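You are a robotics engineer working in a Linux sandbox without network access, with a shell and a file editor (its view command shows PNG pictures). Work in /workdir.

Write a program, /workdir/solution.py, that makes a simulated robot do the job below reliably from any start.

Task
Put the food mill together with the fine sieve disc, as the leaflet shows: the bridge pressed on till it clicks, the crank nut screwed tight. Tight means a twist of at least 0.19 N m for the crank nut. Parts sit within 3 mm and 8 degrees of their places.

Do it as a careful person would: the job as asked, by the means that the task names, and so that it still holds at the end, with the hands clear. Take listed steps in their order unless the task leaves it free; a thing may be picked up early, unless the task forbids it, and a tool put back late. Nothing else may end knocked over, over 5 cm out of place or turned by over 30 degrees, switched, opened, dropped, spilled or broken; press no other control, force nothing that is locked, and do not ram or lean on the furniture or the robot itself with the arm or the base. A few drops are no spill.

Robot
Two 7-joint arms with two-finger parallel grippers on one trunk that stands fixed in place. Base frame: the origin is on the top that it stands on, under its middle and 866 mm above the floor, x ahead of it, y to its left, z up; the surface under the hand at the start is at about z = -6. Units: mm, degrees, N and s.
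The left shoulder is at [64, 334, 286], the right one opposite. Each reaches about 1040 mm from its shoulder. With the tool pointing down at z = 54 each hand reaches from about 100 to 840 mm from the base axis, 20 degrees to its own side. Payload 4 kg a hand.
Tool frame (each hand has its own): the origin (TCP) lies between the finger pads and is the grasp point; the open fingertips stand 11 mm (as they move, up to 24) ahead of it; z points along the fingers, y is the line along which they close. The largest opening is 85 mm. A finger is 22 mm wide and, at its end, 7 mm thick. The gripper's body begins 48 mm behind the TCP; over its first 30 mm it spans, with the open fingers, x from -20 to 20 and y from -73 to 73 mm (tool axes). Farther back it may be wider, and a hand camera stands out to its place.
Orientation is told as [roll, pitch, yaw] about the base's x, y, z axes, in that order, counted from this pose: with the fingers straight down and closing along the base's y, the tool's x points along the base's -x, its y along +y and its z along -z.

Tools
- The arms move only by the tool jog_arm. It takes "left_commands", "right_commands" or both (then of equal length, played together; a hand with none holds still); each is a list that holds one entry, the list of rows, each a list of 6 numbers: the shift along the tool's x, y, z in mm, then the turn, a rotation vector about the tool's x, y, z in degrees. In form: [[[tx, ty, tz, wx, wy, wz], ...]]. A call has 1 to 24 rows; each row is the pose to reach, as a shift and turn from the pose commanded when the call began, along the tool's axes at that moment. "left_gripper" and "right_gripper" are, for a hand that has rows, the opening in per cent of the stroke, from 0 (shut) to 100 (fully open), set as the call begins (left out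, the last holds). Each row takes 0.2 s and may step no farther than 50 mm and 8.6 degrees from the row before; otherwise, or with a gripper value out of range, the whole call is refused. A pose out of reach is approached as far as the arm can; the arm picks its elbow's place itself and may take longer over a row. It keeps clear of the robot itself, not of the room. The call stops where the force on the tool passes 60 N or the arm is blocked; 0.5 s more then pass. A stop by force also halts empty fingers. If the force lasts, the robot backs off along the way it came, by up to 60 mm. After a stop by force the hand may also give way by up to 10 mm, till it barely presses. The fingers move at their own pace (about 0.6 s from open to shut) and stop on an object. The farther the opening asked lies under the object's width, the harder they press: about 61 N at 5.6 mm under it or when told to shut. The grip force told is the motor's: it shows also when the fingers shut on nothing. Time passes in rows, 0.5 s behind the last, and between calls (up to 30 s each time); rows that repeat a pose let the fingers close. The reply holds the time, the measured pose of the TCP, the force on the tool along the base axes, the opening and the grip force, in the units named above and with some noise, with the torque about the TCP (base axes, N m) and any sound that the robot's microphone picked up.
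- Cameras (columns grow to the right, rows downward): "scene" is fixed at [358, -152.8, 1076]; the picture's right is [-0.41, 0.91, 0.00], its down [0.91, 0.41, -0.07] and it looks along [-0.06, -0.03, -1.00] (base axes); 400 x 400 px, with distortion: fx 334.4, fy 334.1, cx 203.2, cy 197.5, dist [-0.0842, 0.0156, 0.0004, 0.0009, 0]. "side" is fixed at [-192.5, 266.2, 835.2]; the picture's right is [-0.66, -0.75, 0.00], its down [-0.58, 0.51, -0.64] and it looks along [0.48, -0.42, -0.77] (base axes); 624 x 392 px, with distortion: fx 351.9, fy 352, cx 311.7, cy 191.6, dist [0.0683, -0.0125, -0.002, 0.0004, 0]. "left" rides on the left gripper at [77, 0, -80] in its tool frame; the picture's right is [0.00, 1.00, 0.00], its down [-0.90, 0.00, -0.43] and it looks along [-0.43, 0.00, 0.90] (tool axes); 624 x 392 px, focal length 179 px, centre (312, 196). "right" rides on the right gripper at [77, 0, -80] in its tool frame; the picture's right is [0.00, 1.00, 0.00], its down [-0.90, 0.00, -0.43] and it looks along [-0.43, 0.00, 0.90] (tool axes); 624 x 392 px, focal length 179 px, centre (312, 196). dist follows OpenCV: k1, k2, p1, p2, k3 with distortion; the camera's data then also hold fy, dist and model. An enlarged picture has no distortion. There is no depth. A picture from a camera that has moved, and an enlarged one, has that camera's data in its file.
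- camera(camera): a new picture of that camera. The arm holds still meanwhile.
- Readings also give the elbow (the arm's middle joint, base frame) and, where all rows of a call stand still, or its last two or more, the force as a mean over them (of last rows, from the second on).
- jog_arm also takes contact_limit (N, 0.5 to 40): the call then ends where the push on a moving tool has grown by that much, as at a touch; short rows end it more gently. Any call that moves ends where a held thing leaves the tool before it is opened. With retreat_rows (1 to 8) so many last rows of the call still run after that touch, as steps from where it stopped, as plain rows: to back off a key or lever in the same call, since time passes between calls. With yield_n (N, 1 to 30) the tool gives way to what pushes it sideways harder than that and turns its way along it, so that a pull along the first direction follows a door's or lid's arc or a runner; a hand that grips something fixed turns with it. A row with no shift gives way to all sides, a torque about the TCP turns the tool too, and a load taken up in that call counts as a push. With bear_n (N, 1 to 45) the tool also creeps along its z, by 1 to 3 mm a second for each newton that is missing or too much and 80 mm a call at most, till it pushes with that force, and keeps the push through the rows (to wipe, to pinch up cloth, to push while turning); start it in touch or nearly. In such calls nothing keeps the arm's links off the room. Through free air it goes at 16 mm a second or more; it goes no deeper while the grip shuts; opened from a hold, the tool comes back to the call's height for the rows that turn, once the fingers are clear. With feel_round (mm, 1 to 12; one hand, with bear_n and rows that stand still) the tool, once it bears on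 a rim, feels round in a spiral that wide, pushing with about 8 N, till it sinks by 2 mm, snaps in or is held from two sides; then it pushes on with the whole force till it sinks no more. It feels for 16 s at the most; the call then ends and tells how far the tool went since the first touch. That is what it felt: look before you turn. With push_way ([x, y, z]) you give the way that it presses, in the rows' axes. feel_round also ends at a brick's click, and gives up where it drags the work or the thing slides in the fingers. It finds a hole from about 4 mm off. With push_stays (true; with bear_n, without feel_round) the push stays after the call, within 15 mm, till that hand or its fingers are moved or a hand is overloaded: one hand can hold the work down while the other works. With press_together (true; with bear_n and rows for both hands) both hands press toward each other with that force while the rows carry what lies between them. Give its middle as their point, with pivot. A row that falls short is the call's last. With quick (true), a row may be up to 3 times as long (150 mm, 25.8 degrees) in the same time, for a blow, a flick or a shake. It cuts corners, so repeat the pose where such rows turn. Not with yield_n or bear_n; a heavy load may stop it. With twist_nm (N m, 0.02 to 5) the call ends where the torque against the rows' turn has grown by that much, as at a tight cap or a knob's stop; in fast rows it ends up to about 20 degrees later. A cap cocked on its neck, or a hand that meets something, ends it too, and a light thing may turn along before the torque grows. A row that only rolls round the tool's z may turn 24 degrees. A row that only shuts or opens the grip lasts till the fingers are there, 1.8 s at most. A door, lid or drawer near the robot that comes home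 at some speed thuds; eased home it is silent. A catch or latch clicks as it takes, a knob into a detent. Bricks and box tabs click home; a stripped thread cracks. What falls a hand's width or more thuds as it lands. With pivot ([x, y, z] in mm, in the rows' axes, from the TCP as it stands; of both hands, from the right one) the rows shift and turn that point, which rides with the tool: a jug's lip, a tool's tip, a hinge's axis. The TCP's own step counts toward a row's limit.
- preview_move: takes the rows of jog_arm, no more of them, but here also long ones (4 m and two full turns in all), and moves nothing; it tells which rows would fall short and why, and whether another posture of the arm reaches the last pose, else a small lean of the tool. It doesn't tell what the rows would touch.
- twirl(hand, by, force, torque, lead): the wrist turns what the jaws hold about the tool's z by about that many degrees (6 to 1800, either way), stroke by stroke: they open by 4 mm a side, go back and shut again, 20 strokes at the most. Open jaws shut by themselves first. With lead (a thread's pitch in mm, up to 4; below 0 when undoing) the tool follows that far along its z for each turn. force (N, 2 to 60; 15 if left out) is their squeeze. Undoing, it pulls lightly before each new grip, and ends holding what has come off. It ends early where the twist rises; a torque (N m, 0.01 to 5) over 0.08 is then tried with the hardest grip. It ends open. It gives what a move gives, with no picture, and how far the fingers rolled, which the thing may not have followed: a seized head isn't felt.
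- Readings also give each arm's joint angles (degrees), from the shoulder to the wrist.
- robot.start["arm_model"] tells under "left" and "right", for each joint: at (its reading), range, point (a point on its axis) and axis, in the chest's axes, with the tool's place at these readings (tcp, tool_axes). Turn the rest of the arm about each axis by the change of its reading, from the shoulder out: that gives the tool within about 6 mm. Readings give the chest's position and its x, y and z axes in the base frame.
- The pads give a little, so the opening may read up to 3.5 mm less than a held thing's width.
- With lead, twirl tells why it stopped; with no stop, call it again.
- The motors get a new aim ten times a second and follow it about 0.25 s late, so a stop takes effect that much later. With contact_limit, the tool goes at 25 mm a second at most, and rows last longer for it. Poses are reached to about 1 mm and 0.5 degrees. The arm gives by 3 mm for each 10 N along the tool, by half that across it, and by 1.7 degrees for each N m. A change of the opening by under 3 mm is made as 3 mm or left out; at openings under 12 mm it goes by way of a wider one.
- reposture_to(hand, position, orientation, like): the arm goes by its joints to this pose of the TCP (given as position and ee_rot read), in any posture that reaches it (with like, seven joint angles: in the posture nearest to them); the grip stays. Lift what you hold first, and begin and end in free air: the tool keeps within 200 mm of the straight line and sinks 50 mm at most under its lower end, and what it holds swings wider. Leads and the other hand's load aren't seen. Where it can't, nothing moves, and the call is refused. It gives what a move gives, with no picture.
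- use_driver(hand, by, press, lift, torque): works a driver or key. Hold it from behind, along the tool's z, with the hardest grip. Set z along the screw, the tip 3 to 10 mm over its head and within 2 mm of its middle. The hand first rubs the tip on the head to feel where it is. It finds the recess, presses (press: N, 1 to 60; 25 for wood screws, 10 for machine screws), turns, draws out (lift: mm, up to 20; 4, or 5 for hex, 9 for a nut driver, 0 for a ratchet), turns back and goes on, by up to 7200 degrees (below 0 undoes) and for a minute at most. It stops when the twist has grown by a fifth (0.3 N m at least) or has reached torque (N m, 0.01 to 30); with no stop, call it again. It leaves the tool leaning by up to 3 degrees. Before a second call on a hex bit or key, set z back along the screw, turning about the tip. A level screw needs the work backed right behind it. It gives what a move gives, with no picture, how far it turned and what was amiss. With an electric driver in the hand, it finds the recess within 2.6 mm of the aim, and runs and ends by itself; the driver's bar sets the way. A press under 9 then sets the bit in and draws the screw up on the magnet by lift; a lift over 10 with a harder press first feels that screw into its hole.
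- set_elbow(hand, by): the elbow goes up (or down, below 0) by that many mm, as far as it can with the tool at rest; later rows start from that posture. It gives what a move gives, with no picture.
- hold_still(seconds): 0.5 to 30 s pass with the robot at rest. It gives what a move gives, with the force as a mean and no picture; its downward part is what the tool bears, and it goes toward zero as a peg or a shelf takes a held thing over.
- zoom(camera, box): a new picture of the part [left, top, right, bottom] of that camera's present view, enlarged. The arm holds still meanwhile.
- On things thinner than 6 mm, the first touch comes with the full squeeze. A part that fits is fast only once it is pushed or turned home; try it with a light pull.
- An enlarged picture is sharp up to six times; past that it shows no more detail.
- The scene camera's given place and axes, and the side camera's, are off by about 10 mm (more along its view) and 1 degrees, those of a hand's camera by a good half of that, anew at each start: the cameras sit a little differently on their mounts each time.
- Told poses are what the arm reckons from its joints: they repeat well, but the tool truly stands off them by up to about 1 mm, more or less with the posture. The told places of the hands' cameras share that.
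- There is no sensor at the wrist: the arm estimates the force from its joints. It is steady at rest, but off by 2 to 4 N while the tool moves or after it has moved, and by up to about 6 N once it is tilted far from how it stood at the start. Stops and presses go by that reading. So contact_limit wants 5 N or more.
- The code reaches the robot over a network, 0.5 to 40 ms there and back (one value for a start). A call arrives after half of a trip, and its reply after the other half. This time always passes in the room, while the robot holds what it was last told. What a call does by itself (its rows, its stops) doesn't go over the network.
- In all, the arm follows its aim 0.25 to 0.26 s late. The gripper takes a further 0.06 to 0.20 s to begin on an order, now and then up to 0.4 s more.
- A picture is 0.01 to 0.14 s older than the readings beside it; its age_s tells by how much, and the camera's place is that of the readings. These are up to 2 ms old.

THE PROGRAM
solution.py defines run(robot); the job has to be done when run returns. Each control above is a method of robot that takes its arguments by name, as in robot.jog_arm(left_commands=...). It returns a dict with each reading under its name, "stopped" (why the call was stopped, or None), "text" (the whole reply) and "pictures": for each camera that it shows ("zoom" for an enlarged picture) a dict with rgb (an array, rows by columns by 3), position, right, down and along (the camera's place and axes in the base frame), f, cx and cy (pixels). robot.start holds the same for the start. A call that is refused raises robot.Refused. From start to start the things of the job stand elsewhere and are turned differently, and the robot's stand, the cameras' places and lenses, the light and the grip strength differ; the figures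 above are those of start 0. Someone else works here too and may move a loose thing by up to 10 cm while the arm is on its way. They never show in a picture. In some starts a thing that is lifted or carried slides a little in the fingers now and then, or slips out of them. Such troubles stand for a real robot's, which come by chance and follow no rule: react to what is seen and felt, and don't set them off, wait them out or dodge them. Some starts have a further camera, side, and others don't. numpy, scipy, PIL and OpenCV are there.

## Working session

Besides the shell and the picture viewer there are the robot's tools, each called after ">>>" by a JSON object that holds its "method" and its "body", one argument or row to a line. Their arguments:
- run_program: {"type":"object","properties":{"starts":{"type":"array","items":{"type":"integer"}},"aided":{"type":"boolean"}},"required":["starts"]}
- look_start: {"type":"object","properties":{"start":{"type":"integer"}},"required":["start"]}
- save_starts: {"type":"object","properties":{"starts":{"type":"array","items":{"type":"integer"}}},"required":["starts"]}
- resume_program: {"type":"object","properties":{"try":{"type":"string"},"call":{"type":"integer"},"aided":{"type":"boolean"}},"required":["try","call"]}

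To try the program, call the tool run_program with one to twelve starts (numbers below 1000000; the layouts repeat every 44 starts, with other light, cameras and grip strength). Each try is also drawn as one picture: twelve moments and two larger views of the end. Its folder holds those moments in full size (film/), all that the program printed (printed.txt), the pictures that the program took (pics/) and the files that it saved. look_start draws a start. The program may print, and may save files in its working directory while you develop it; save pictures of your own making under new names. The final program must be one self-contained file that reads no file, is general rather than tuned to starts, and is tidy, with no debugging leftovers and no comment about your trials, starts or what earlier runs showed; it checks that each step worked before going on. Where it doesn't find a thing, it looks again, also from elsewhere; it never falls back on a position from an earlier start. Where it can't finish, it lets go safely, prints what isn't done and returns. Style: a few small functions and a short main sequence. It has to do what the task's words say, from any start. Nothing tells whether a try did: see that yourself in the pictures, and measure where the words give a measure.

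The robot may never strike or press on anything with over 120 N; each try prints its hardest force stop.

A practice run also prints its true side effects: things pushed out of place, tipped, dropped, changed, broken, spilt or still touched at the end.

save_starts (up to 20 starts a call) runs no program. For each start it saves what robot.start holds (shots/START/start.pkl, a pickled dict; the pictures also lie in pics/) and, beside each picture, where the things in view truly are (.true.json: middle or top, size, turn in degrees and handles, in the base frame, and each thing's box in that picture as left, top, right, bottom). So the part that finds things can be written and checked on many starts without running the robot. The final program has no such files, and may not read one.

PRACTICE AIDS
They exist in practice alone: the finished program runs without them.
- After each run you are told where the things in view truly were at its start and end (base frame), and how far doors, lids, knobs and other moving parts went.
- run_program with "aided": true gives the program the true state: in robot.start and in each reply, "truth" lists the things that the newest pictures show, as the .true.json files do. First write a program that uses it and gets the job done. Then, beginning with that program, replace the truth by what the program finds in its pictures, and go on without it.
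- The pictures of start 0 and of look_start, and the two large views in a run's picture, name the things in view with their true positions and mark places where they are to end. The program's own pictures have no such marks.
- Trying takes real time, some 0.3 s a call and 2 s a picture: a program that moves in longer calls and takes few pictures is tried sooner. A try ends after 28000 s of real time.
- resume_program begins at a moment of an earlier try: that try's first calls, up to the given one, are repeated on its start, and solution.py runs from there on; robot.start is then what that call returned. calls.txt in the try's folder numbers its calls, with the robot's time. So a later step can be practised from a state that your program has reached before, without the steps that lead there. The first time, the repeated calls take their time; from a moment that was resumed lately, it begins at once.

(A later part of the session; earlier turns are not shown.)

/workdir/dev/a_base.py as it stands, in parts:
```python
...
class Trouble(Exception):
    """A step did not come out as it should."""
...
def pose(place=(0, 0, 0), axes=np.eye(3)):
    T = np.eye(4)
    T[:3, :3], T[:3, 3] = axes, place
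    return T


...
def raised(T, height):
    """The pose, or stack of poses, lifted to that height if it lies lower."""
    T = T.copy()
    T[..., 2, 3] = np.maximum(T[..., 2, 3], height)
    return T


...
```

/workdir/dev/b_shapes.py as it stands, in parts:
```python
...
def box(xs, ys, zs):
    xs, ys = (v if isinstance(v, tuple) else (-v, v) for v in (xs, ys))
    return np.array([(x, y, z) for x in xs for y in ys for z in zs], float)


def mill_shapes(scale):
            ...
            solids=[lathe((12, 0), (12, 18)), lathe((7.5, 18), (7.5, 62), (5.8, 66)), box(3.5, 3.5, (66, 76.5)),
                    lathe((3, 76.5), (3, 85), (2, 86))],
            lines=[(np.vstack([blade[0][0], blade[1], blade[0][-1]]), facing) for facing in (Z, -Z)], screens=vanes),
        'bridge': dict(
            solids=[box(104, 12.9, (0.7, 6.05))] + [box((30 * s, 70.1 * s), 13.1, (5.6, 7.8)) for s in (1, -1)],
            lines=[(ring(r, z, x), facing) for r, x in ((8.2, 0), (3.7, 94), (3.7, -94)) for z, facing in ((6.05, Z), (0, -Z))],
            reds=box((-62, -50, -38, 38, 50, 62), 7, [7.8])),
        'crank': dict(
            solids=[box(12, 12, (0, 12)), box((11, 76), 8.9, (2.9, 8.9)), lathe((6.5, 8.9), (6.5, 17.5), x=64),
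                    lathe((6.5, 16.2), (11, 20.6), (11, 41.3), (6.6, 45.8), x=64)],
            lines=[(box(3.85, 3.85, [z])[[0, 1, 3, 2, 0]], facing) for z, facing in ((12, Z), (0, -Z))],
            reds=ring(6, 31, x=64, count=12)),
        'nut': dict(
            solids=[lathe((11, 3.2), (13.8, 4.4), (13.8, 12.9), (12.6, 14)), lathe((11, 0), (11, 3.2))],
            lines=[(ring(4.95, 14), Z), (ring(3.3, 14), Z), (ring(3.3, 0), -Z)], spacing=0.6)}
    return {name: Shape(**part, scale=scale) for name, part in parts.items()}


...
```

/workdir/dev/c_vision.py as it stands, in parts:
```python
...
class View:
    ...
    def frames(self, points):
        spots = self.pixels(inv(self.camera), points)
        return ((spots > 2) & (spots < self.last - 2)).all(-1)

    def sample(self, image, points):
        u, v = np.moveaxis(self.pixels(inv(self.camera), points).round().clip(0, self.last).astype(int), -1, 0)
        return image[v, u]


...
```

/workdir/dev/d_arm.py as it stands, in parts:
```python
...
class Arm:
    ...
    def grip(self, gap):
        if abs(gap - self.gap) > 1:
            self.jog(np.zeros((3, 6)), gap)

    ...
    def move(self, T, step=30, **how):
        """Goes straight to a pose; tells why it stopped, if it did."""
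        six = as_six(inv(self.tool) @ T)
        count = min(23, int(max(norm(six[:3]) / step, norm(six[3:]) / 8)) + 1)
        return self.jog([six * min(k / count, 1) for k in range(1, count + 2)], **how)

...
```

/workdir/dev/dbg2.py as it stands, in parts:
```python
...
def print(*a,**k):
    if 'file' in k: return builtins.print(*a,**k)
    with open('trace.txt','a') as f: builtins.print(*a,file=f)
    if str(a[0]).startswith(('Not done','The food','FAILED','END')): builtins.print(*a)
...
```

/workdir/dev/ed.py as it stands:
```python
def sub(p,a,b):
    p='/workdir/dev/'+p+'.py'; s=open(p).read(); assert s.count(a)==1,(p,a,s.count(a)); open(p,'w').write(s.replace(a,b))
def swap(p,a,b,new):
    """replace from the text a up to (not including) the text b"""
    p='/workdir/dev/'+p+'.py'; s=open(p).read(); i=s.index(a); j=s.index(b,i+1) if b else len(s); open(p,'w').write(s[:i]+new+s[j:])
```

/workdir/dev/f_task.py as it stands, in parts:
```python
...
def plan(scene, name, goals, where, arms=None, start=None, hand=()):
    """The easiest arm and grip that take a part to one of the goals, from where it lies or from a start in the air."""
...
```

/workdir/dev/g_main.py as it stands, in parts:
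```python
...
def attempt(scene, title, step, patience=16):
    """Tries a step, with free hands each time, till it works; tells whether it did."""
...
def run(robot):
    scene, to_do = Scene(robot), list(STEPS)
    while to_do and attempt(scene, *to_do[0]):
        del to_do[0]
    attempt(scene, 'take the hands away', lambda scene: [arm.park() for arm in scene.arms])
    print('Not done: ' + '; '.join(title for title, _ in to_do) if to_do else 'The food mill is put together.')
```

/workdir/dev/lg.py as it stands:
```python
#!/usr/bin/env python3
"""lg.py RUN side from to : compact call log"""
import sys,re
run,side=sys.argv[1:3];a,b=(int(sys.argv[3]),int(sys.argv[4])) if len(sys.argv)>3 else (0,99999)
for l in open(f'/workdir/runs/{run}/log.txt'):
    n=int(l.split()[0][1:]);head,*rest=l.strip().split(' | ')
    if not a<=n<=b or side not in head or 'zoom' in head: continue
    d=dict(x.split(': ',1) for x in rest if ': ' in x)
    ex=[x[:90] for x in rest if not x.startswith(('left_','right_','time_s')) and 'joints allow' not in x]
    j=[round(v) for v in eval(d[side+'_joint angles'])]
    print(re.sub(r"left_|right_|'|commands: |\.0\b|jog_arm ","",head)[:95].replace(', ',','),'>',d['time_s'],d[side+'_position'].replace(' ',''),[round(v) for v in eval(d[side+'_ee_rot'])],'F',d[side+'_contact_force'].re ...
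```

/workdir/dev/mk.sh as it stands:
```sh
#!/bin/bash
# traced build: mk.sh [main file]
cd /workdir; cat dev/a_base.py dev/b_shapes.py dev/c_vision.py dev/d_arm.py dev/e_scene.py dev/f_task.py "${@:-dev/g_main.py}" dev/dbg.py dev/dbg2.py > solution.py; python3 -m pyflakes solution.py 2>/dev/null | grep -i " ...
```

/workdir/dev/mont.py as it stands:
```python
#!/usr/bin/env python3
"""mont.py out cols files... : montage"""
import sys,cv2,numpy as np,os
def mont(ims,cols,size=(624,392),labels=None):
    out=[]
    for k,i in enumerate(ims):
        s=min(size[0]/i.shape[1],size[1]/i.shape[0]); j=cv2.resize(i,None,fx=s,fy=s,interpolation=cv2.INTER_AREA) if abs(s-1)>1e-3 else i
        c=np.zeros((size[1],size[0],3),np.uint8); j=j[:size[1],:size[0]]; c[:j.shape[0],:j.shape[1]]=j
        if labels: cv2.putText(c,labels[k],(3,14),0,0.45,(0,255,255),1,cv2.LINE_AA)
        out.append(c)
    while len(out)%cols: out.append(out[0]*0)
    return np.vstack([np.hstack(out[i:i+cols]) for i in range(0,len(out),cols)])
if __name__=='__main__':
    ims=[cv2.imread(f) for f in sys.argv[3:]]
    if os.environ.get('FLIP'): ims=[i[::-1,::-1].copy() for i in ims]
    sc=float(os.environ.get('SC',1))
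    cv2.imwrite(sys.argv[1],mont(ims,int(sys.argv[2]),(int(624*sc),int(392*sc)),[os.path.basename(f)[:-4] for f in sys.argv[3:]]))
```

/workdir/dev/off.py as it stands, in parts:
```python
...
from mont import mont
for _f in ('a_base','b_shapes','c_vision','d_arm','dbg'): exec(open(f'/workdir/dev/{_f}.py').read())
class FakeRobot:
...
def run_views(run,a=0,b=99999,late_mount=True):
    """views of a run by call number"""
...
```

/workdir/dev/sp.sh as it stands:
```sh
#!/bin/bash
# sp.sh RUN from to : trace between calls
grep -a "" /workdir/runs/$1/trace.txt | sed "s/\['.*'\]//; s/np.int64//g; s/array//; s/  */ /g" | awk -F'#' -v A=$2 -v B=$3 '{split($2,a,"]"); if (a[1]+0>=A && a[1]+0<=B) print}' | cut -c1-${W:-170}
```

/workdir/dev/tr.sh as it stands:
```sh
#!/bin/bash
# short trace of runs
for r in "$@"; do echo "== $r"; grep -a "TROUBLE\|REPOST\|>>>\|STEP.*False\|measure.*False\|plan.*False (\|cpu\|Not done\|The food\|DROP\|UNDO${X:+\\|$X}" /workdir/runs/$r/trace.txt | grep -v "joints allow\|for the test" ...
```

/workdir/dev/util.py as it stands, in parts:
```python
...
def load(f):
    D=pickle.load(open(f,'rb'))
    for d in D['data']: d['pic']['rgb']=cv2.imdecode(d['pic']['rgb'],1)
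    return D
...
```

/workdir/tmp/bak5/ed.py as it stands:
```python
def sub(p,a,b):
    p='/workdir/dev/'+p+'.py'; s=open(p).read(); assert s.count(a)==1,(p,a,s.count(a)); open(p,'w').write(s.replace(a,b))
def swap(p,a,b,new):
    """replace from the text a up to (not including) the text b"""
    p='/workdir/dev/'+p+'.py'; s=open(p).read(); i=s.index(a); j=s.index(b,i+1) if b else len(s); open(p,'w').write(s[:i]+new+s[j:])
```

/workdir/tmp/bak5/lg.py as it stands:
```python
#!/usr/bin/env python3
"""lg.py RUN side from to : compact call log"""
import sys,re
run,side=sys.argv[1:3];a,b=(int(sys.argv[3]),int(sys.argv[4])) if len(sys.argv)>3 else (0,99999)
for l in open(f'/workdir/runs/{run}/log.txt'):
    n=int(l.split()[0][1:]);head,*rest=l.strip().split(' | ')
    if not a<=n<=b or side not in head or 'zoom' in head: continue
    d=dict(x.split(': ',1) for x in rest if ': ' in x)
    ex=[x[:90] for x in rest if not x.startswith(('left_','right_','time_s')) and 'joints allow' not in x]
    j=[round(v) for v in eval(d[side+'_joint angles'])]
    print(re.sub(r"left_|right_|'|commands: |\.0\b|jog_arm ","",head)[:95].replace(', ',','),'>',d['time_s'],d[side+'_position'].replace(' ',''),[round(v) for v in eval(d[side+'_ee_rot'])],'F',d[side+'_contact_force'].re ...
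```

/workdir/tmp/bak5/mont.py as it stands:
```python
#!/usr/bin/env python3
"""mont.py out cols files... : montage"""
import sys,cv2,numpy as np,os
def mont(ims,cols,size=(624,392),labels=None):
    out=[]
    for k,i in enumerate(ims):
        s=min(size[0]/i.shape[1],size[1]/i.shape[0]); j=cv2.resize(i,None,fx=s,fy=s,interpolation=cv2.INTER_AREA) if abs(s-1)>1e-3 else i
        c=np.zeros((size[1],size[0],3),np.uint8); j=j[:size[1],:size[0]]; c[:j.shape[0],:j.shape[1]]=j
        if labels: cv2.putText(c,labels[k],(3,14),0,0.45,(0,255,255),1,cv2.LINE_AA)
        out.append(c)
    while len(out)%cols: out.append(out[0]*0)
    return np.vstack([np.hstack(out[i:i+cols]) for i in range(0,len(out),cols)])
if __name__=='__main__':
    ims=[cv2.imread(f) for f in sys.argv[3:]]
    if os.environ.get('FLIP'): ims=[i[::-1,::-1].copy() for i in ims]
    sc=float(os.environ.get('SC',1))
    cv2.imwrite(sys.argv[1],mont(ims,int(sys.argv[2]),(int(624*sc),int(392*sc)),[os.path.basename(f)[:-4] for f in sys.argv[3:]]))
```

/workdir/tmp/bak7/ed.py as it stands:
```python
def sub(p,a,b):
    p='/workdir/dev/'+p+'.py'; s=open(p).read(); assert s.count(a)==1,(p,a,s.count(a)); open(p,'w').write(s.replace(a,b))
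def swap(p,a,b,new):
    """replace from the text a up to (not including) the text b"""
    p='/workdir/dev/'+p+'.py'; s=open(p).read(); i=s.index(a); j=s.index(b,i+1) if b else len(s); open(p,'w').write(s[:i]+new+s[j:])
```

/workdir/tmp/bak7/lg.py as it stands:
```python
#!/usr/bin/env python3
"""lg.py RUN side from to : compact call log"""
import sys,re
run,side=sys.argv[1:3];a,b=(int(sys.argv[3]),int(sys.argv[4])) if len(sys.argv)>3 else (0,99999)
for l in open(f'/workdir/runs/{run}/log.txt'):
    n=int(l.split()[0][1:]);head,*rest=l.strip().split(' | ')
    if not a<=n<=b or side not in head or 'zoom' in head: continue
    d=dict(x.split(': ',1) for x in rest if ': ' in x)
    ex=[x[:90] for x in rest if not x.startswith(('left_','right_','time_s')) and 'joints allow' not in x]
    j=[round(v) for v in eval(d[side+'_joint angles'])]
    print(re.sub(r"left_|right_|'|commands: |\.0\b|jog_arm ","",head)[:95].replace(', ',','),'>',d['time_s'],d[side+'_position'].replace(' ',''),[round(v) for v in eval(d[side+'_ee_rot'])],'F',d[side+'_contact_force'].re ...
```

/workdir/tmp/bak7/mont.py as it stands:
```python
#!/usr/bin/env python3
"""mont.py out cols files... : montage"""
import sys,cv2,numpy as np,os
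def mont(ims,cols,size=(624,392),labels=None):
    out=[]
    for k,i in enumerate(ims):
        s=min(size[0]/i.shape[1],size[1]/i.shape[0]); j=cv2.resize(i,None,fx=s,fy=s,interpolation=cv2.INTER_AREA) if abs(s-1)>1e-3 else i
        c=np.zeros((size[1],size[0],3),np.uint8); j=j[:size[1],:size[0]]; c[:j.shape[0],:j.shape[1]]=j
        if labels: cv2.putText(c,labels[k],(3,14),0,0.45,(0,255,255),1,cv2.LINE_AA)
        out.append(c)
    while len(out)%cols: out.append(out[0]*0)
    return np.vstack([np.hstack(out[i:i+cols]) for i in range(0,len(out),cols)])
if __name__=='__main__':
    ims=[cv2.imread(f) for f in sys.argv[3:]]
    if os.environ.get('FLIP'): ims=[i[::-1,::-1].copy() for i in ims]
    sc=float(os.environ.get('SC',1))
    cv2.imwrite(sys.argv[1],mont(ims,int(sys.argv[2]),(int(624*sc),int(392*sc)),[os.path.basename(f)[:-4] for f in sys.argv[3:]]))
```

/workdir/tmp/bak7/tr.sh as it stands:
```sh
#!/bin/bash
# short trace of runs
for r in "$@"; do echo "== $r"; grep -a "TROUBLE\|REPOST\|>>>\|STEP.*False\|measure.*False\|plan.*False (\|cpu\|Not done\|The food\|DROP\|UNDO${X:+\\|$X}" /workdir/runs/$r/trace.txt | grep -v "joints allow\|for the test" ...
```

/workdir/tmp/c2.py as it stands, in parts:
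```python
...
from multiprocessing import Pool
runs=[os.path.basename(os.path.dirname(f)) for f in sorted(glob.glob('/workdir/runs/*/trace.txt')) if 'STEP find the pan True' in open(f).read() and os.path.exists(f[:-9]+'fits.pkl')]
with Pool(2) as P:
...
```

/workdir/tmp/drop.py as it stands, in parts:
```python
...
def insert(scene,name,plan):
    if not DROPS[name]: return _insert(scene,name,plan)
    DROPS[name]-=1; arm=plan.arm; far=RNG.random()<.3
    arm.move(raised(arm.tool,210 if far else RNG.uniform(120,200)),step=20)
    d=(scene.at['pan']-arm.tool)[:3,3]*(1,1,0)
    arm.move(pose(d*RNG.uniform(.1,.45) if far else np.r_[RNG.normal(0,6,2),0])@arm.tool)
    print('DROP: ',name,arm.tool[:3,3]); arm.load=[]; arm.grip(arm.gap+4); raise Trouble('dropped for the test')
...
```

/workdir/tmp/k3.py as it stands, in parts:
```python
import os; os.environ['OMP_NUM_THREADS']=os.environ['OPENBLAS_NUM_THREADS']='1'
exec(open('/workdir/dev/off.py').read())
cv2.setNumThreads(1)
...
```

```bash
cd /workdir; python3 - <<'E'
import sys; sys.path.insert(0,'dev')
from ed import *
sub('b_shapes',"box(12, 12, (0, 12)), box((11, 76), 8.9, (2.9, 8.9))","box(11.5, 11.5, (0, 12)), box((11, 76), 8.5, (2.9, 8.9))")
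sub('b_shapes',"box(3.85, 3.85, [z])","box(3.75, 3.75, [z])")
import glob,re
for f in sorted(glob.glob('runs/*/trace.txt')):
    last=None;o=[];t=open(f,errors='ignore').read()
    for l in t.split('\n'):
        m=re.search(r'\] plan (\w+)',l)
        if m: last=m[1]
        if 'TROUBLE it slipped' in l: o.append(last)
        if 'TROUBLE it slides' in l: o.append(last+'~')
        if 'DROP' in l: o.append('D:'+str(last))
    if o: print(f[5:-10],o[:8],'OK' if 'The food mill is put' in t or '\nEND' in t else 'x')
E
grep -a -l "slipped" runs/039*/printed.txt | xargs grep -a slipped | cut -c1-100; cat tmp/drop.py tmp/flip.py
```

```text
027_start48 ['crank', 'crank', 'crank'] x
028_start37 ['disc', 'disc'] x
028_start39 ['paddle'] x
028_start48 ['paddle'] x
031_start37 ['bridge'] OK
032_start13 ['D:disc', 'D:paddle', 'D:paddle', 'D:paddle', 'D:bridge'] x
032_start20 ['D:disc', 'D:paddle'] x
032_start35 ['D:disc', 'D:paddle'] x
034_start13 ['D:bridge', 'D:bridge', 'bridge~', 'D:crank', 'D:crank', 'D:crank', 'D:crank', 'D:nut'] x
035_start61 ['paddle~', 'crank'] x
035_start65 ['paddle'] OK
035_start83 ['bridge', 'nut'] OK
037_start105 ['paddle~', 'bridge'] OK
037_start79 ['crank', 'crank~', 'crank', 'crank~'] OK
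047_start104 ['paddle'] x
047_start170 ['disc'] OK
049_start209 ['nut', 'nut', 'nut'] OK
050_start234 ['paddle~'] OK
050_start239 ['nut'] OK
050_start242 ['paddle~'] OK
runs/039_start113/printed.txt:put in the paddle: it slipped out of the fingers
runs/039_start92/printed.txt:put on the crank nut: it slipped out of the fingers
DROPS=dict(disc=0,paddle=0,bridge=2,crank=4,nut=4); RNG=np.random.default_rng(); _insert=insert
def insert(scene,name,plan):
    if not DROPS[name]: return _insert(scene,name,plan)
    DROPS[name]-=1; arm=plan.arm; far=RNG.random()<.3
    arm.move(raised(arm.tool,210 if far else RNG.uniform(120,200)),step=20)
    d=(scene.at['pan']-arm.tool)[:3,3]*(1,1,0)
    arm.move(pose(d*RNG.uniform(.1,.45) if far else np.r_[RNG.normal(0,6,2),0])@arm.tool)
    print('DROP: ',name,arm.tool[:3,3]); arm.load=[]; arm.grip(arm.gap+4); raise Trouble('dropped for the test')
attempt.__defaults__=(9,)

def flip(scene):
    scene.find('nut'); scene.focus=scene.at['nut'][:3,3]
    spots=pose(free_spot(scene,'nut'))@YAWS
    for tilt in (180,160,145):
        rests=scene.shapes['nut'].rests([turn(X,way*tilt)[:3,2] for way in (1,-1)])
        p=plan(scene,'nut',np.vstack([spots[::3]@r for r in rests]),TABLE)
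        if p: break
    print('FLIP',tilt,p.arm.side,lean_of(scene.at['nut']@p.grip),lean_of(p.goal@p.grip))
    pick(scene,'nut',p); set_down(scene,'nut',p.arm,p.goal)
STEPS.insert(6,('flip',flip))
```

```bash
cd /workdir; cat > tmp/drop.py <<'E'
DROPS=dict(disc=1,paddle=1,bridge=1,crank=1,nut=1); RNG=np.random.default_rng(); _insert=insert
def insert(scene,name,plan):
    if not DROPS[name]: return _insert(scene,name,plan)
    DROPS[name]-=1; arm=plan.arm; far=RNG.random()<.5
    arm.move(raised(arm.tool,210 if far else RNG.uniform(150,210)),step=20)
    d=(scene.at['pan']-arm.tool)[:3,3]*(1,1,0)
    arm.move(pose(d*RNG.uniform(.1,.7) if far else np.r_[RNG.normal(0,3,2),0])@arm.tool)
    print('DROP: ',name,arm.tool[:3,3]); arm.load=[]; arm.grip(arm.gap+4); raise Trouble('dropped for the test')
attempt.__defaults__=(12,)
E
bash dev/mk.sh dev/g_main.py tmp/drop.py
```

```text
(no output)
```

>>> {"method": "run_program", "body": {
  "starts": [244,247,248]
}}

```text
start 244: the program ran to its end; ended at 2880 s after 1133 calls; force stops 0; side effects: hazelnut cup was pushed out of place; fm fine was dropped, not set down; fm paddle was dropped, not set down; fm bridge was dropped, not set down; picture: runs/051_start244/film.png
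truly, at the start (base frame, mm): food mill pan middle [338.0, 76.0, 46.0], turned -102.0 degrees; fine sieve disc middle [281.0, 402.0, 21.0], turned 87.0 degrees; mill paddle middle [286.0, -125.0, 53.0], turned -78.0 degrees; mill crank middle [310.0, -251.0, 34.0], turned -98.0 degrees; mill bridge middle [410.0, -204.0, 18.0], turned -98.0 degrees; crank nut middle [205.0, -266.0, 11.0], turned 155.0 degrees; food mill leaflet middle [601.0, -148.0, 126.0], turned -101.0 degrees; nut mill crank middle [707.0, -227.0, 90.0], turned to 0.0 degrees (shut 0.0, open 360.0); food mill right board middle [323.0, -192.0, 13.0], turned -98.0 degrees; hazelnut cup middle [247.0, -391.0, 31.0], turned -128.0 degrees; nutcracker lever middle [720.0, 184.0, 204.0], turned to -0.0 degrees (shut 0.0, open 62.0); muesli bowl middle [426.0, -542.0, 23.0], turned 82.0 degrees; food mill left board middle [354.0, 350.0, -1.0], turned -103.0 degrees
truly, at the end (base frame, mm): food mill pan middle [363.0, 77.0, 46.0], turned -101.0 degrees; fine sieve disc middle [405.0, 68.0, 35.0], turned -125.0 degrees; mill paddle middle [417.0, 66.0, 70.0], turned -104.0 degrees; mill crank middle [438.0, 64.0, 119.0], turned -8.0 degrees; mill bridge middle [406.0, 68.0, 93.0], turned -101.0 degrees; crank nut middle [407.0, 68.0, 116.0], turned 119.0 degrees; juice glass middle [364.0, 546.0, 34.0], turned 82.0 degrees; oat cup middle [229.0, -560.0, 31.0], turned -140.0 degrees; muesli bowl middle [426.0, -542.0, 23.0], turned 82.0 degrees; hazelnut cup middle [204.0, -494.0, 31.0], turned -149.0 degrees; raclette pan middle [308.0, 757.0, 4.0], turned -8.0 degrees; raclette pan middle [405.0, 744.0, 4.0], turned -8.0 degrees; coarse sieve disc middle [424.0, 390.0, 21.0], turned -103.0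 degrees; oat flaker crank middle [655.0, -604.0, 90.0], turned to 0.0 degrees (shut 0.0, open 360.0); food mill left board middle [354.0, 351.0, -1.0], turned -103.0 degrees; raclette cheese slice middle [205.0, 800.0, 1.0]
truly, parts that move: nut mill crank turns from 0 (shut) to 360 (open) degrees: 0 at the start, 0 to 0 on the way, 0 at the end; nutcracker lever turns from 0 (shut) to 62 (open) degrees: -0 at the start, -0 to -0 on the way, -0 at the end; oat flaker crank turns from 0 (shut) to 360 (open) degrees: 0 at the start, 0 to 0 on the way, 0 at the end; citrus press lever turns from 0 (shut) to 65 (open) degrees: -0 at the start, -0 to -0 on the way, -0 at the end
The food mill is put together.

start 247: the program ran to its end; ended at 2264 s after 980 calls; force stops 0; side effects: hazelnut cup tipped; hazelnut cup was pushed out of place; fm fine was dropped, not set down; fm bridge was dropped, not set down; fm paddle was dropped, not set down; fm crank was dropped, not set down; picture: runs/051_start247/film.png
truly, at the start (base frame, mm): food mill pan middle [298.0, -79.0, 53.0], turned -75.0 degrees; fine sieve disc middle [151.0, 105.0, 25.0], turned -104.0 degrees; mill paddle middle [337.0, -291.0, 59.0], turned -58.0 degrees; mill crank middle [398.0, -407.0, 40.0], turned -78.0 degrees; mill bridge middle [467.0, -330.0, 24.0], turned -78.0 degrees; crank nut middle [217.0, -397.0, 5.0], turned -78.0 degrees; hazelnut cup middle [384.0, -558.0, 35.0], turned -108.0 degrees; nutcracker lever middle [642.0, 142.0, 222.0], turned to -0.0 degrees (shut 0.0, open 62.0); food mill leaflet middle [633.0, -175.0, 130.0], turned -85.0 degrees; oat cup middle [417.0, -715.0, 35.0], turned -108.0 degrees; food mill right board middle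 [390.0, -346.0, 18.0], turned -78.0 degrees
truly, at the end (base frame, mm): food mill pan middle [299.0, -79.0, 53.0], turned -69.0 degrees; fine sieve disc middle [341.0, -63.0, 41.0], turned -53.0 degrees; mill paddle middle [353.0, -59.0, 78.0], turned -73.0 degrees; mill crank middle [371.0, -50.0, 128.0], turned 23.0 degrees; mill bridge middle [341.0, -63.0, 101.0], turned -70.0 degrees; crank nut middle [342.0, -62.0, 125.0], turned -61.0 degrees; spinner lid middle [536.0, 672.0, 157.0], turned to -0.0 degrees (shut 0.0, open 100.0); citrus press lever middle [597.0, 388.0, 346.0], turned to -0.0 degrees (shut 0.0, open 65.0); hazelnut cup middle [393.0, -579.0, 23.0], turned -174.0 degrees; raclette pan middle [347.0, 603.0, 9.0], turned 12.0 degrees; raclette pan middle [251.0, 584.0, 9.0], turned 12.0 degrees; spinner basket middle [537.0, 672.0, 80.0], turned to -0.0 degrees (shut 0.0, open 360.0); oat cup middle [417.0, -715.0, 35.0], turned -108.0 degrees; raclette pan middle [155.0, 564.0, 9.0], turned 12.0 degrees; salad spinner middle [543.0, 673.0, 73.0], turned -78.0 degrees; juice glass middle [182.0, 364.0, 41.0], turned 102.0 degrees
truly, parts that move: nutcracker lever turns from 0 (shut) to 62 (open) degrees: -0 at the start, -0 to -0 on the way, -0 at the end; spinner lid turns from 0 (shut) to 100 (open) degrees: -0 at the start, -0 to -0 on the way, -0 at the end; citrus press lever turns from 0 (shut) to 65 (open) degrees: -0 at the start, -0 to -0 on the way, -0 at the end; spinner basket turns from 0 (shut) to 360 (open) degrees: -0 at the start, -0 to -0 on the way, -0 at the end; salad spinner crank turns from 0 (shut) to 360 (open) degrees: -0 at the start, -0 to -0 on the way, -0 at the end; nut mill crank turns from 0 (shut) to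 360 (open) degrees: 0 at the start, 0 to 0 on the way, 0 at the end
The food mill is put together.

start 248: the program ran to its end; ended at 1874 s after 882 calls; force stops 0; side effects: fm fine was dropped, not set down; fm bridge was dropped, not set down; picture: runs/051_start248/film.png
truly, at the start (base frame, mm): food mill pan middle [279.0, 176.0, 50.0], turned -94.0 degrees; fine sieve disc middle [197.0, 435.0, 24.0], turned 146.0 degrees; mill paddle middle [320.0, -60.0, 52.0], turned -37.0 degrees; mill crank middle [315.0, -183.0, 39.0], turned -90.0 degrees; mill bridge middle [401.0, -119.0, 24.0], turned -90.0 degrees; crank nut middle [213.0, -214.0, 16.0], turned -161.0 degrees; nutcracker lever middle [665.0, 306.0, 205.0], turned to -0.0 degrees (shut 0.0, open 62.0); food mill leaflet middle [595.0, -9.0, 129.0], turned -86.0 degrees; food mill right board middle [320.0, -118.0, 18.0], turned -90.0 degrees; citrus press lever middle [675.0, 556.0, 332.0], turned to -0.0 degrees (shut 0.0, open 65.0); nut mill crank middle [706.0, -104.0, 94.0], turned to 0.0 degrees (shut 0.0, open 360.0); nutcracker middle [634.0, 306.0, 34.0], turned -90.0 degrees; coarse sieve disc middle [365.0, 490.0, 24.0], turned -90.0 degrees; food mill left board middle [303.0, 436.0, 3.0], turned -90.0 degrees; hazelnut cup middle [271.0, -324.0, 34.0], turned -120.0 degrees; citrus press middle [635.0, 556.0, 95.0], turned -90.0 degrees
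truly, at the end (base frame, mm): food mill pan middle [281.0, 178.0, 50.0], turned -95.0 degrees; fine sieve disc middle [324.0, 174.0, 39.0], turned -149.0 degrees; mill paddle middle [335.0, 174.0, 74.0], turned -94.0 degrees; mill crank middle [356.0, 175.0, 123.0], turned 2.0 degrees; mill bridge middle [324.0, 175.0, 96.0], turned 85.0 degrees; crank nut middle [325.0, 175.0, 120.0], turned 171.0 degrees; juice glass middle [267.0, 619.0, 42.0], turned 90.0 degrees; citrus press lever middle [675.0, 556.0, 332.0], turned to -0.0 degrees (shut 0.0, open 65.0); oat cup middle [269.0, -484.0, 34.0], turned -120.0 degrees; coarse sieve disc middle [365.0, 490.0, 24.0], turned -90.0 degrees; food mill left board middle [303.0, 436.0, 3.0], turned -90.0 degrees; muesli bowl middle [468.0, -452.0, 23.0], turned 90.0 degrees; hazelnut cup middle [271.0, -324.0, 34.0], turned -121.0 degrees; raclette pan middle [283.0, 821.0, 8.0], turned 0.0 degrees
truly, parts that move: nutcracker lever turns from 0 (shut) to 62 (open) degrees: -0 at the start, -0 to -0 on the way, -0 at the end; citrus press lever turns from 0 (shut) to 65 (open) degrees: -0 at the start, -0 to -0 on the way, -0 at the end; nut mill crank turns from 0 (shut) to 360 (open) degrees: 0 at the start, 0 to 0 on the way, 0 at the end; oat flaker crank turns from 0 (shut) to 360 (open) degrees: 0 at the start, 0 to 0 on the way, 0 at the end
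The food mill is put together.
```

```bash
cd /workdir; W=200 bash dev/tr.sh 051_start244 051_start247 | grep -v "heard: \|^cpu\|The food\|measure.*False\|went since\|it sank"
```

```text
== 051_start244
DROP: disc [347.5 186.6 209.4]
DROP: paddle [ 314.7 -136. 209.7]
[ 1084 #373] plan paddle False ('right', ([ 2.5, -9.3, 34.6]), 'lean 18/40 cost 2.1', '[ 205.9 -137.6 33.3] up[-0.62 -0.63 -0.46] h134.6', '->', '[ 328. -293.2 45.7] up[0. 1. 0.] h0.0')
[ 1232 #428] plan paddle False ('right', ([ 3. , -11.4, 45.1]), 'lean 46/56 cost 5.9', '[ 327.5 -283.7 44.4] up[-0.03 0.89 -0.46] h1.0', '->', '[ 303.1 -372. 19.5] up[13.9 13.9] h-45.0')
DROP: bridge [401.7 -80.6 210.7]
DROP: crank [ 297.9 -268.9 209.7]
DROP: nut [ 288.4 -138.8 210.2]
== 051_start247
DROP: disc [149.2 106.9 186. ]
DROP: paddle [ 325.9 -290. 160.6]
[ 480 #208] plan paddle False ('right', ([-46.1, -3.7, 11.9]), 'lean 51/26 cost 10.9', '[ 353.2 -224.5 45.7] up[-0.27 0.78 -0.57] h16.9', '->', '[370. 0. 280.] up[0. 1. 0.] h0.0')
DROP: bridge [ 465.6 -330.6 167.8]
DROP: crank [ 394.5 -376.9 157.9]
DROP: nut [ 244.1 -341.5 210.3]
[ 1362 #545] TROUBLE something is in the way of the fingers 
[ 1444 #571] TROUBLE something is in the way of the fingers 
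[ 1537 #601] TROUBLE something is in the way of the fingers 
 >>> [ 1624 #634] jog_arm stopped in row 8 (right hand): the held thing left the tool; the commanded pose is now the measured one
[ 1626 #634] TROUBLE it slipped out of the fingers 
```

```bash
cd /workdir; W=215 bash dev/sp.sh 051_start247 500 740 | grep "plan"; W=215 bash dev/sp.sh 051_start244 429 900 | grep "plan"; python3 - <<'E'
import sys; sys.path.insert(0,'dev')
import cv2,numpy as np,pickle,glob
def log(run):
    f=open(f'/workdir/runs/{run}/views.pkl','rb');L=[]
    try:
        while True: L.append(pickle.load(f))
    except EOFError: return L
def v(r,n): return cv2.imdecode(pickle.load(open(f'runs/{r}/v%04d.pkl'%n,'rb'))['rgb'],1)[...,::-1]
A=[d['no'] for d in log('051_start244') if 'free_spot' in d['by']]; B=[d['no'] for d in log('051_start244') if 'look_over' in d['by'] and d['no']>430][:1]
C=[d['no'] for d in log('051_start247') if 'look_over' in d['by'] and d['no']>480]; D=[d['no'] for d in log('051_start247') if 'measure' in d['by'] and 545<d['no']<571]
print(A,B,C,D)
ims=[v('051_start244',n) for n in A+B]+[v('051_start247',n) for n in (C[0],D[0],next(c for c in C if c>634))]
ims=[cv2.resize(i,(468,294),interpolation=cv2.INTER_AREA) for i in ims]
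cv2.imwrite('tmp/a.png',np.vstack([np.hstack(ims[:3]),np.hstack(ims[3:6])]))
E
```

```text
[ 1341 #539] plan nut True ('right', ([ 0. , 0. , 26.1]), 'lean 2/0 cost 0.1', '[ 343.4 -530.8 -4.7] up[-1.2 2.1] h-151.3', '->', '[343.9 -70.8 122.2] up[0. 0.] h-120.4')
[ 1424 #565] plan nut True ('right', ([ 1.2, 2.1, 25.9]), 'lean 4/8 cost 0.4', '[ 342.6 -528.9 -3.6] up[ 0.1 -8.1] h1.0', '->', '[343.7 -71. 122.3] up[0. 0.] h-120.4')
[ 1508 #593] plan nut True ('right', ([ 0. , 0. , 26.1]), 'lean 5/0 cost 0.0', '[ 342.3 -529.3 -2.8] up[-1.9 -4.3] h-23.9', '->', '[344. -70.9 122.4] up[0. 0.] h-30.4')
[ 1594 #620] plan nut True ('right', ([-0. , -0. , 26.1]), 'lean 3/0 cost 0.0', '[ 342.6 -529.9 -4.6] up[ 1.8 -2.7] h33.5', '->', '[343.7 -71. 122.2] up[0. 0.] h14.6')
[ 1765 #678] plan nut True ('right', ([ 1.7, -1.7, 25.9]), 'lean 8/8 cost 0.5', '[ 304. -374.7 8. ] up[ 1.2 -0.3] h74.3', '->', '[343.8 -70.7 122.3] up[0. 0.] h14.6')
[ 1303 #461] plan paddle True ('right', ([ 1.6, 2.7, 53.7]), 'lean 17/15 cost 2.0', '[ 315.7 -359.9 11.7] up[-10.8 17.2] h-63.8', '->', '[405.2 65.3 35.4] up[0. 0.] h0.0')
[ 1470 #524] plan bridge True ('right', ([ 2.1, 0. , 18.5]), 'lean 1/8 cost 0.4', '[ 396.7 -309.7 11.5] up[3.5 6.9] h-106.3', '->', '[405.2 65.2 89.7] up[0. 0.] h-103.6')
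[ 1581 #570] plan bridge True ('right', ([-0. , 0. , 25.2]), 'lean 0/0 cost 3.6', '[ 415.7 -103.5 -7.2] up[-0.4 0.2] h-124.1', '->', '[404.9 67.4 89.8] up[0. 0.] h-103.4')
[ 1791 #654] plan crank True ('right', ([-10.5, 0. , 23.8]), 'lean 20/30 cost 7.8', '[ 272.8 -345.8 15.8] up[-3.6 -9. ] h-115.6', '->', '[405.2 67. 98. ] up[0. 0.] h90.3')
[ 1956 #717] plan crank True ('left', ([ 61.1, -11.5, 41.4]), 'lean 55/30 cost 44.5', '[ 326.9 -272.1 14.9] up[0.21 0.97 0.09] h-12.3', '->', '[405.3 67.1 98. ] up[0. 0.] h90.6')
[ 2265 #822] plan nut True ('right', ([-11.1, 0. , 26.9]), 'lean 30/30 cost 9.7', '[ 170. -329.7 4.2] up[-0.3 2.7] h-172.9', '->', '[405.7 66.3 114.7] up[0. 0.] h76.4')
[ 2467 #882] plan nut True ('right', ([ 0. , -0. , 25.9]), 'lean 3/0 cost 0.1', '[ 354.3 -201.9 -7.6] up[2.3 1.1] h115.5', '->', '[405.3 66.7 114.8] up[0. 0.] h-13.6')
[373, 428] [510] [483, 487, 491, 506, 510, 515, 656, 659, 662] [552, 555, 559]
```

View /workdir/tmp/a.png

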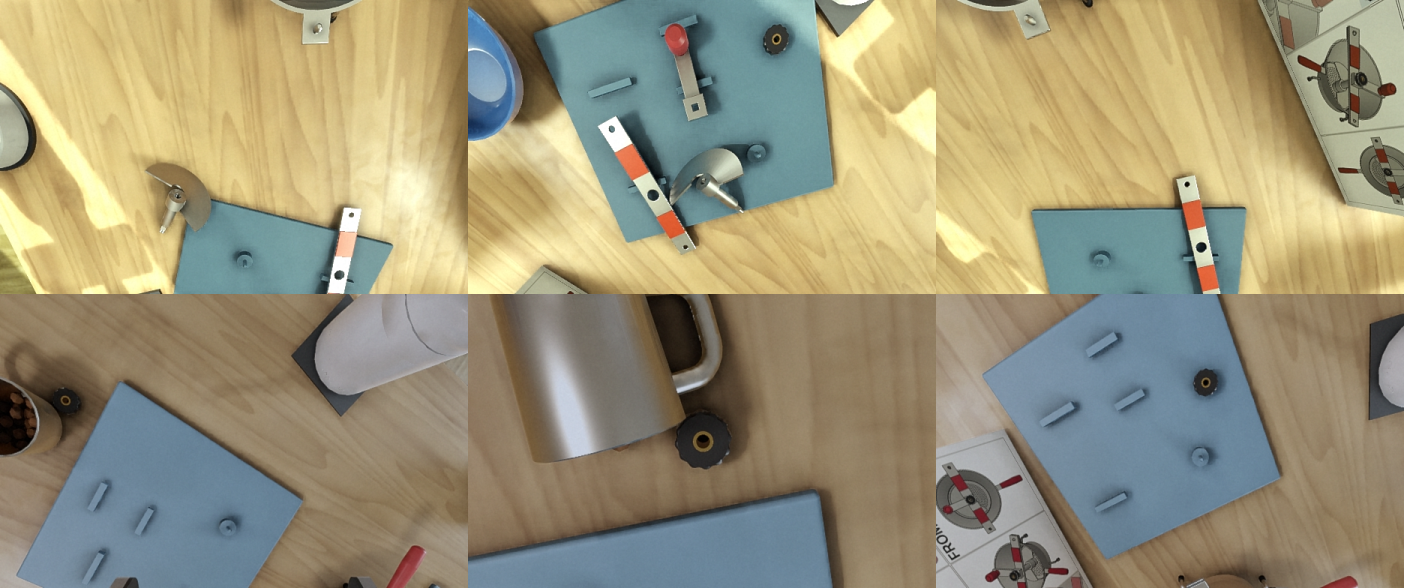

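```bash
cd /workdir; W=190 bash dev/sp.sh 051_start244 100 373 | grep "plan\|measure\|>>>\|picked\|sightings" | head -42; python3 - <<'E'
import cv2,numpy as np,pickle,glob
def log(run):
    f=open(f'/workdir/runs/{run}/views.pkl','rb');L=[]
    try:
        while True: L.append(pickle.load(f))
    except EOFError: return L
print([d['no'] for d in log('051_start244') if 'look_over' in d['by'] and d['no']<380])
E
```

```text
[ 234 #104] measure disc False [(243), (221)]
[ 252 #114] sightings []
[ 252 #114] sightings []
[ 252 #114] sightings []
[ 301 #125] sightings []
[ 301 #125] sightings []
[ 301 #125] sightings []
[ 355 #137] sightings []
[ 400 #147] sightings []
[ 400 #147] sightings []
[ 400 #147] sightings []
[ 478 #165] sightings []
[ 526 #176] sightings []
[ 580 #188] sightings []
[ 631 #199] sightings [([521, -208, -7], 0.94)]
[ 670 #205] measure disc True [(365), (358)]
[ 694 #219] measure pan False
[ 713 #229] sightings [([405, 64, 88], 0.85)]
[ 754 #236] measure pan True
[ 754 #236] plan disc True ('right', ([-0. , -0. , 28.5]), 'lean 0/0 cost 2.5', '[ 521.8 -208.6 -7. ] up[-0.2 0.4] h-146.5', '->', '[405.1 64.7 20.1] up[0. 0.] h-148.8')
[ 784 #250] picked disc 20.7 of 21.0 slid [-0.2 -0.8 0.7 -0.8 0.3 1.7]
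[ 823 #274] sightings [([275, -126, 19], 0.83), ([281, 410, 18], 0.74), ([423, 390, 34], 0.64), ([274, 431, 59], 0.64)]
[ 861 #280] measure paddle False
[ 876 #288] measure paddle False
[ 886 #295] measure paddle False
[ 896 #301] measure paddle False
[ 918 #311] sightings [([262, -257, 16], 0.8)]
[ 956 #317] measure paddle True
[ 956 #317] plan paddle True ('right', ([-0.8, 1.4, 54.1]), 'lean 7/8 cost 1.3', '[ 262.6 -256.8 18.1] up[-0.9 0.8] h-94.5', '->', '[405.1 65.6 35.8] up[0. 0.] h0.0')
[ 993 #335] picked paddle 14.1 of 14.3 slid [ 0. -0. 0.3 -2.5 -0.3 3.1]
 >>> [ 997 #338] jog_arm heard: thud
[ 1011 #347] measure paddle False
[ 1025 #356] sightings [([205, -137, 32], 0.77)]
[ 1066 #363] measure paddle True
[ 1084 #373] plan paddle False ('right', ([ 2.5, -9.3, 34.6]), 'lean 18/40 cost 2.1', '[ 205.9 -137.6 33.3] up[-0.62 -0.63 -0.46] h134.6', '->', '[ 328. -293.2 45.7] up[0. 1. 0.] h0.0')
[19, 22, 25, 28, 31, 34, 37, 40, 46, 49, 107, 110, 114, 117, 121, 125, 128, 132, 137, 140, 144, 147, 150, 160, 165, 168, 172, 176, 179, 183, 188, 193, 196, 199, 222, 225, 229, 304, 307, 311, 350, 353, 356, 373]
```

```bash
cd /workdir; cat > tmp/top.py <<'E'
# top.py RUN calls... : pictures warped onto the table
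exec(open('/workdir/dev/off.py').read())
run=sys.argv[1]; ims=[]
for n in map(int,sys.argv[2:]):
    v,=run_views(run,n,n).values(); x,y=np.mgrid[650:50:-3,450:-600:-3]; P=np.dstack([x,y,0*x]).astype(float)
    im=np.ascontiguousarray(v.sample(v.rgb,P)[...,::-1]*v.frames(P)[...,None]); cv2.putText(im,str(n),(3,15),0,.5,(255,255,255)); ims.append(im)
while len(ims)%3: ims.append(0*ims[0])
cv2.imwrite('/workdir/tmp/a.png',np.vstack([np.hstack(ims[k:k+3]) for k in range(0,len(ims),3)]))
E
python3 tmp/top.py 051_start244 40 107 110 140 193 199 222 304 373
```

```text
(no output)
```

View /workdir/tmp/a.png

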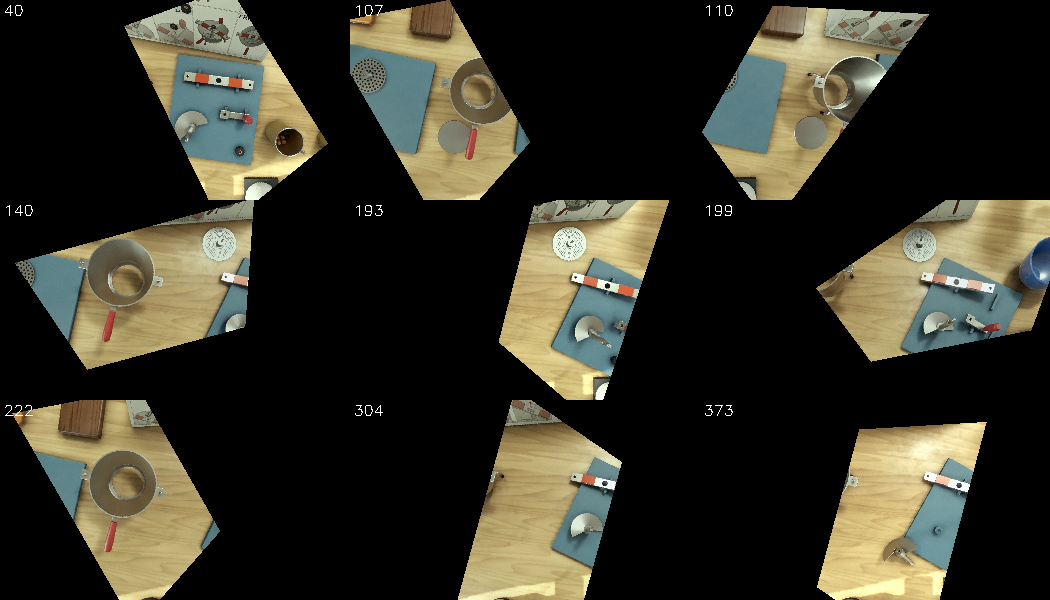

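```bash
cd /workdir; python3 dev/lg.py 051_start244 left 110 140 | awk -F'>' '{print $2}' | cut -c1-70 | tr '\n' ';'; echo; python3 dev/lg.py 051_start244 right 110 140 | awk -F'>' '{print $2}' | cut -c1-70 | tr '\n' ';'; python3 tmp/top.py 051_start244 114 117 121 125 128 132
```

```text
 247.9 [302.3,212.7,309.9] [-9, 5, 86] F [0.3,0.5,0.8] w 85.2; 251.2 [267.7,187.3,310.0] [4, -14, -16] F [-0.6,-0.2,0.6] w 85.2; 252.1 [267.0,185.9,310.0] [4, -15, -15] F [0.4,0.0,0.5] w 85.2; 284.2 [379.9,221.1,309.3] [0, 0, 30] F [-0.5,1.0,0.6] w 85.2; 285.2 [379.7,219.6,310.2] [0, 0, 30] F [-1.0,0.6,1.7] w 85.2; 290.1 [380.4,278.6,310.2] [11, 0, -178] F [-0.1,0.5,0.3] w 85.2; 292.2 [380.2,300.6,310.3] [8, -13, -121] F [-0.3,-0.3,1.0] w 85.2; 293.1 [380.1,299.7,309.6] [7, -13, -121] F [-0.7,0.6,0.2] w 85.2; 298.0 [379.4,120.1,310.0] [-8, -18, 113] F [-0.6,0.5,0.8] w 85.2; 299.7 [380.7,65.5,309.7] [8, -29, 73] F [0.1,1.2,0.9] w 85.2; 300.6 [379.7,64.8,310.7] [8, -29, 73] F [-2.4,-0.2,0.2] w 85.2; 332.9 [237.9,163.7,310.7] [13, -7, 74] F [-0.7,-0.4,1.2] w 85.2; 334.6 [235.8,163.7,309.7] [13, -7, 74] F [-0.2,-0.8,0.7] w 85.2; 339.5 [242.9,242.9,309.5] [-5, -10, -132] F [-1.3,-0.4,-0.4] w 85.2; 342.0 [237.3,276.9,309.7] [-15, -4, -59] F [-1.3,0.8,0.9] w 85.2; 342.9 [237.1,277.1,309.8] [-14, -4, -60] F [-0.3,-1.8,0.6] w 85.2; 347.8 [196.4,210.1,309.9] [1, 0, 146] F [-0.6,0.4,0.1] w 85.2; 352.5 [133.7,166.2,310.4] [10, -8, -9] F [0.0,0.0,1.0] w 85.2; 353.6 [124.1,163.4,309.8] [15, -4, -30] F [-0.5,0.3,0.7] w 85.2; 354.6 [122.9,163.0,309.9] [14, -4, -30] F [0.0,1.0,1.7] w 85.2; 385.4 [379.4,0.8,310.0] [0, 0, 15] F [-1.8,0.8,0.1] w 85.2; 387.1 [380.5,0.5,310.2] [0, 0, 15] F [-0.8,0.6,0.5] w 85.2;
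```

View /workdir/tmp/a.png

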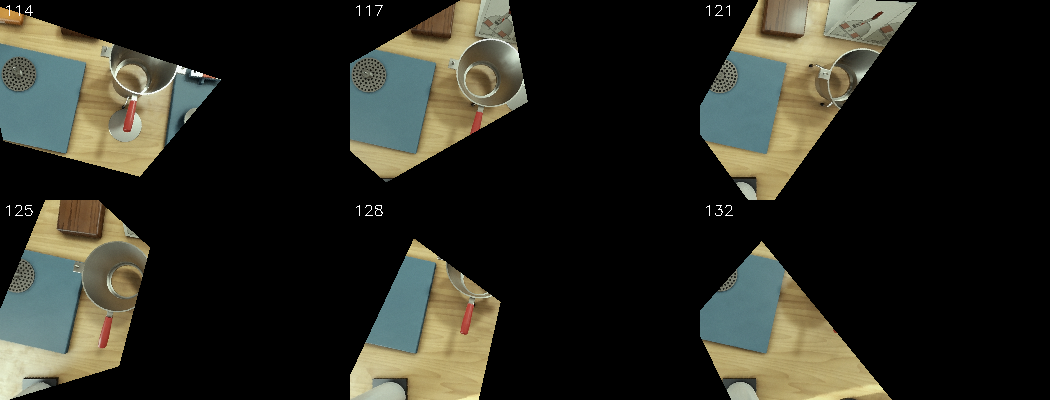

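```bash
cd /workdir && cat dev/build.sh && bash dev/build.sh && wc solution.py && python -m pyflakes solution.py; grep -n -i -E "trace|debug|truth|open\(|imwrite|pickle|DROP_|trial|start [0-9]" solution.py; for f in dev/[a-g]_*.py; do cmp $f tmp/bak10/$(basename $f); done
```

```text
#!/bin/bash
cd /workdir; cat dev/a_base.py dev/b_shapes.py dev/c_vision.py dev/d_arm.py dev/e_scene.py dev/f_task.py dev/g_main.py > solution.py; python3 -c "import ast;ast.parse(open('solution.py').read())"; wc solution.py
 1332  8355 64582 solution.py
 1332  8355 64582 solution.py
dev/b_shapes.py tmp/bak10/b_shapes.py differ: byte 5134, line 94
python3.13: No module named pyflakes
```

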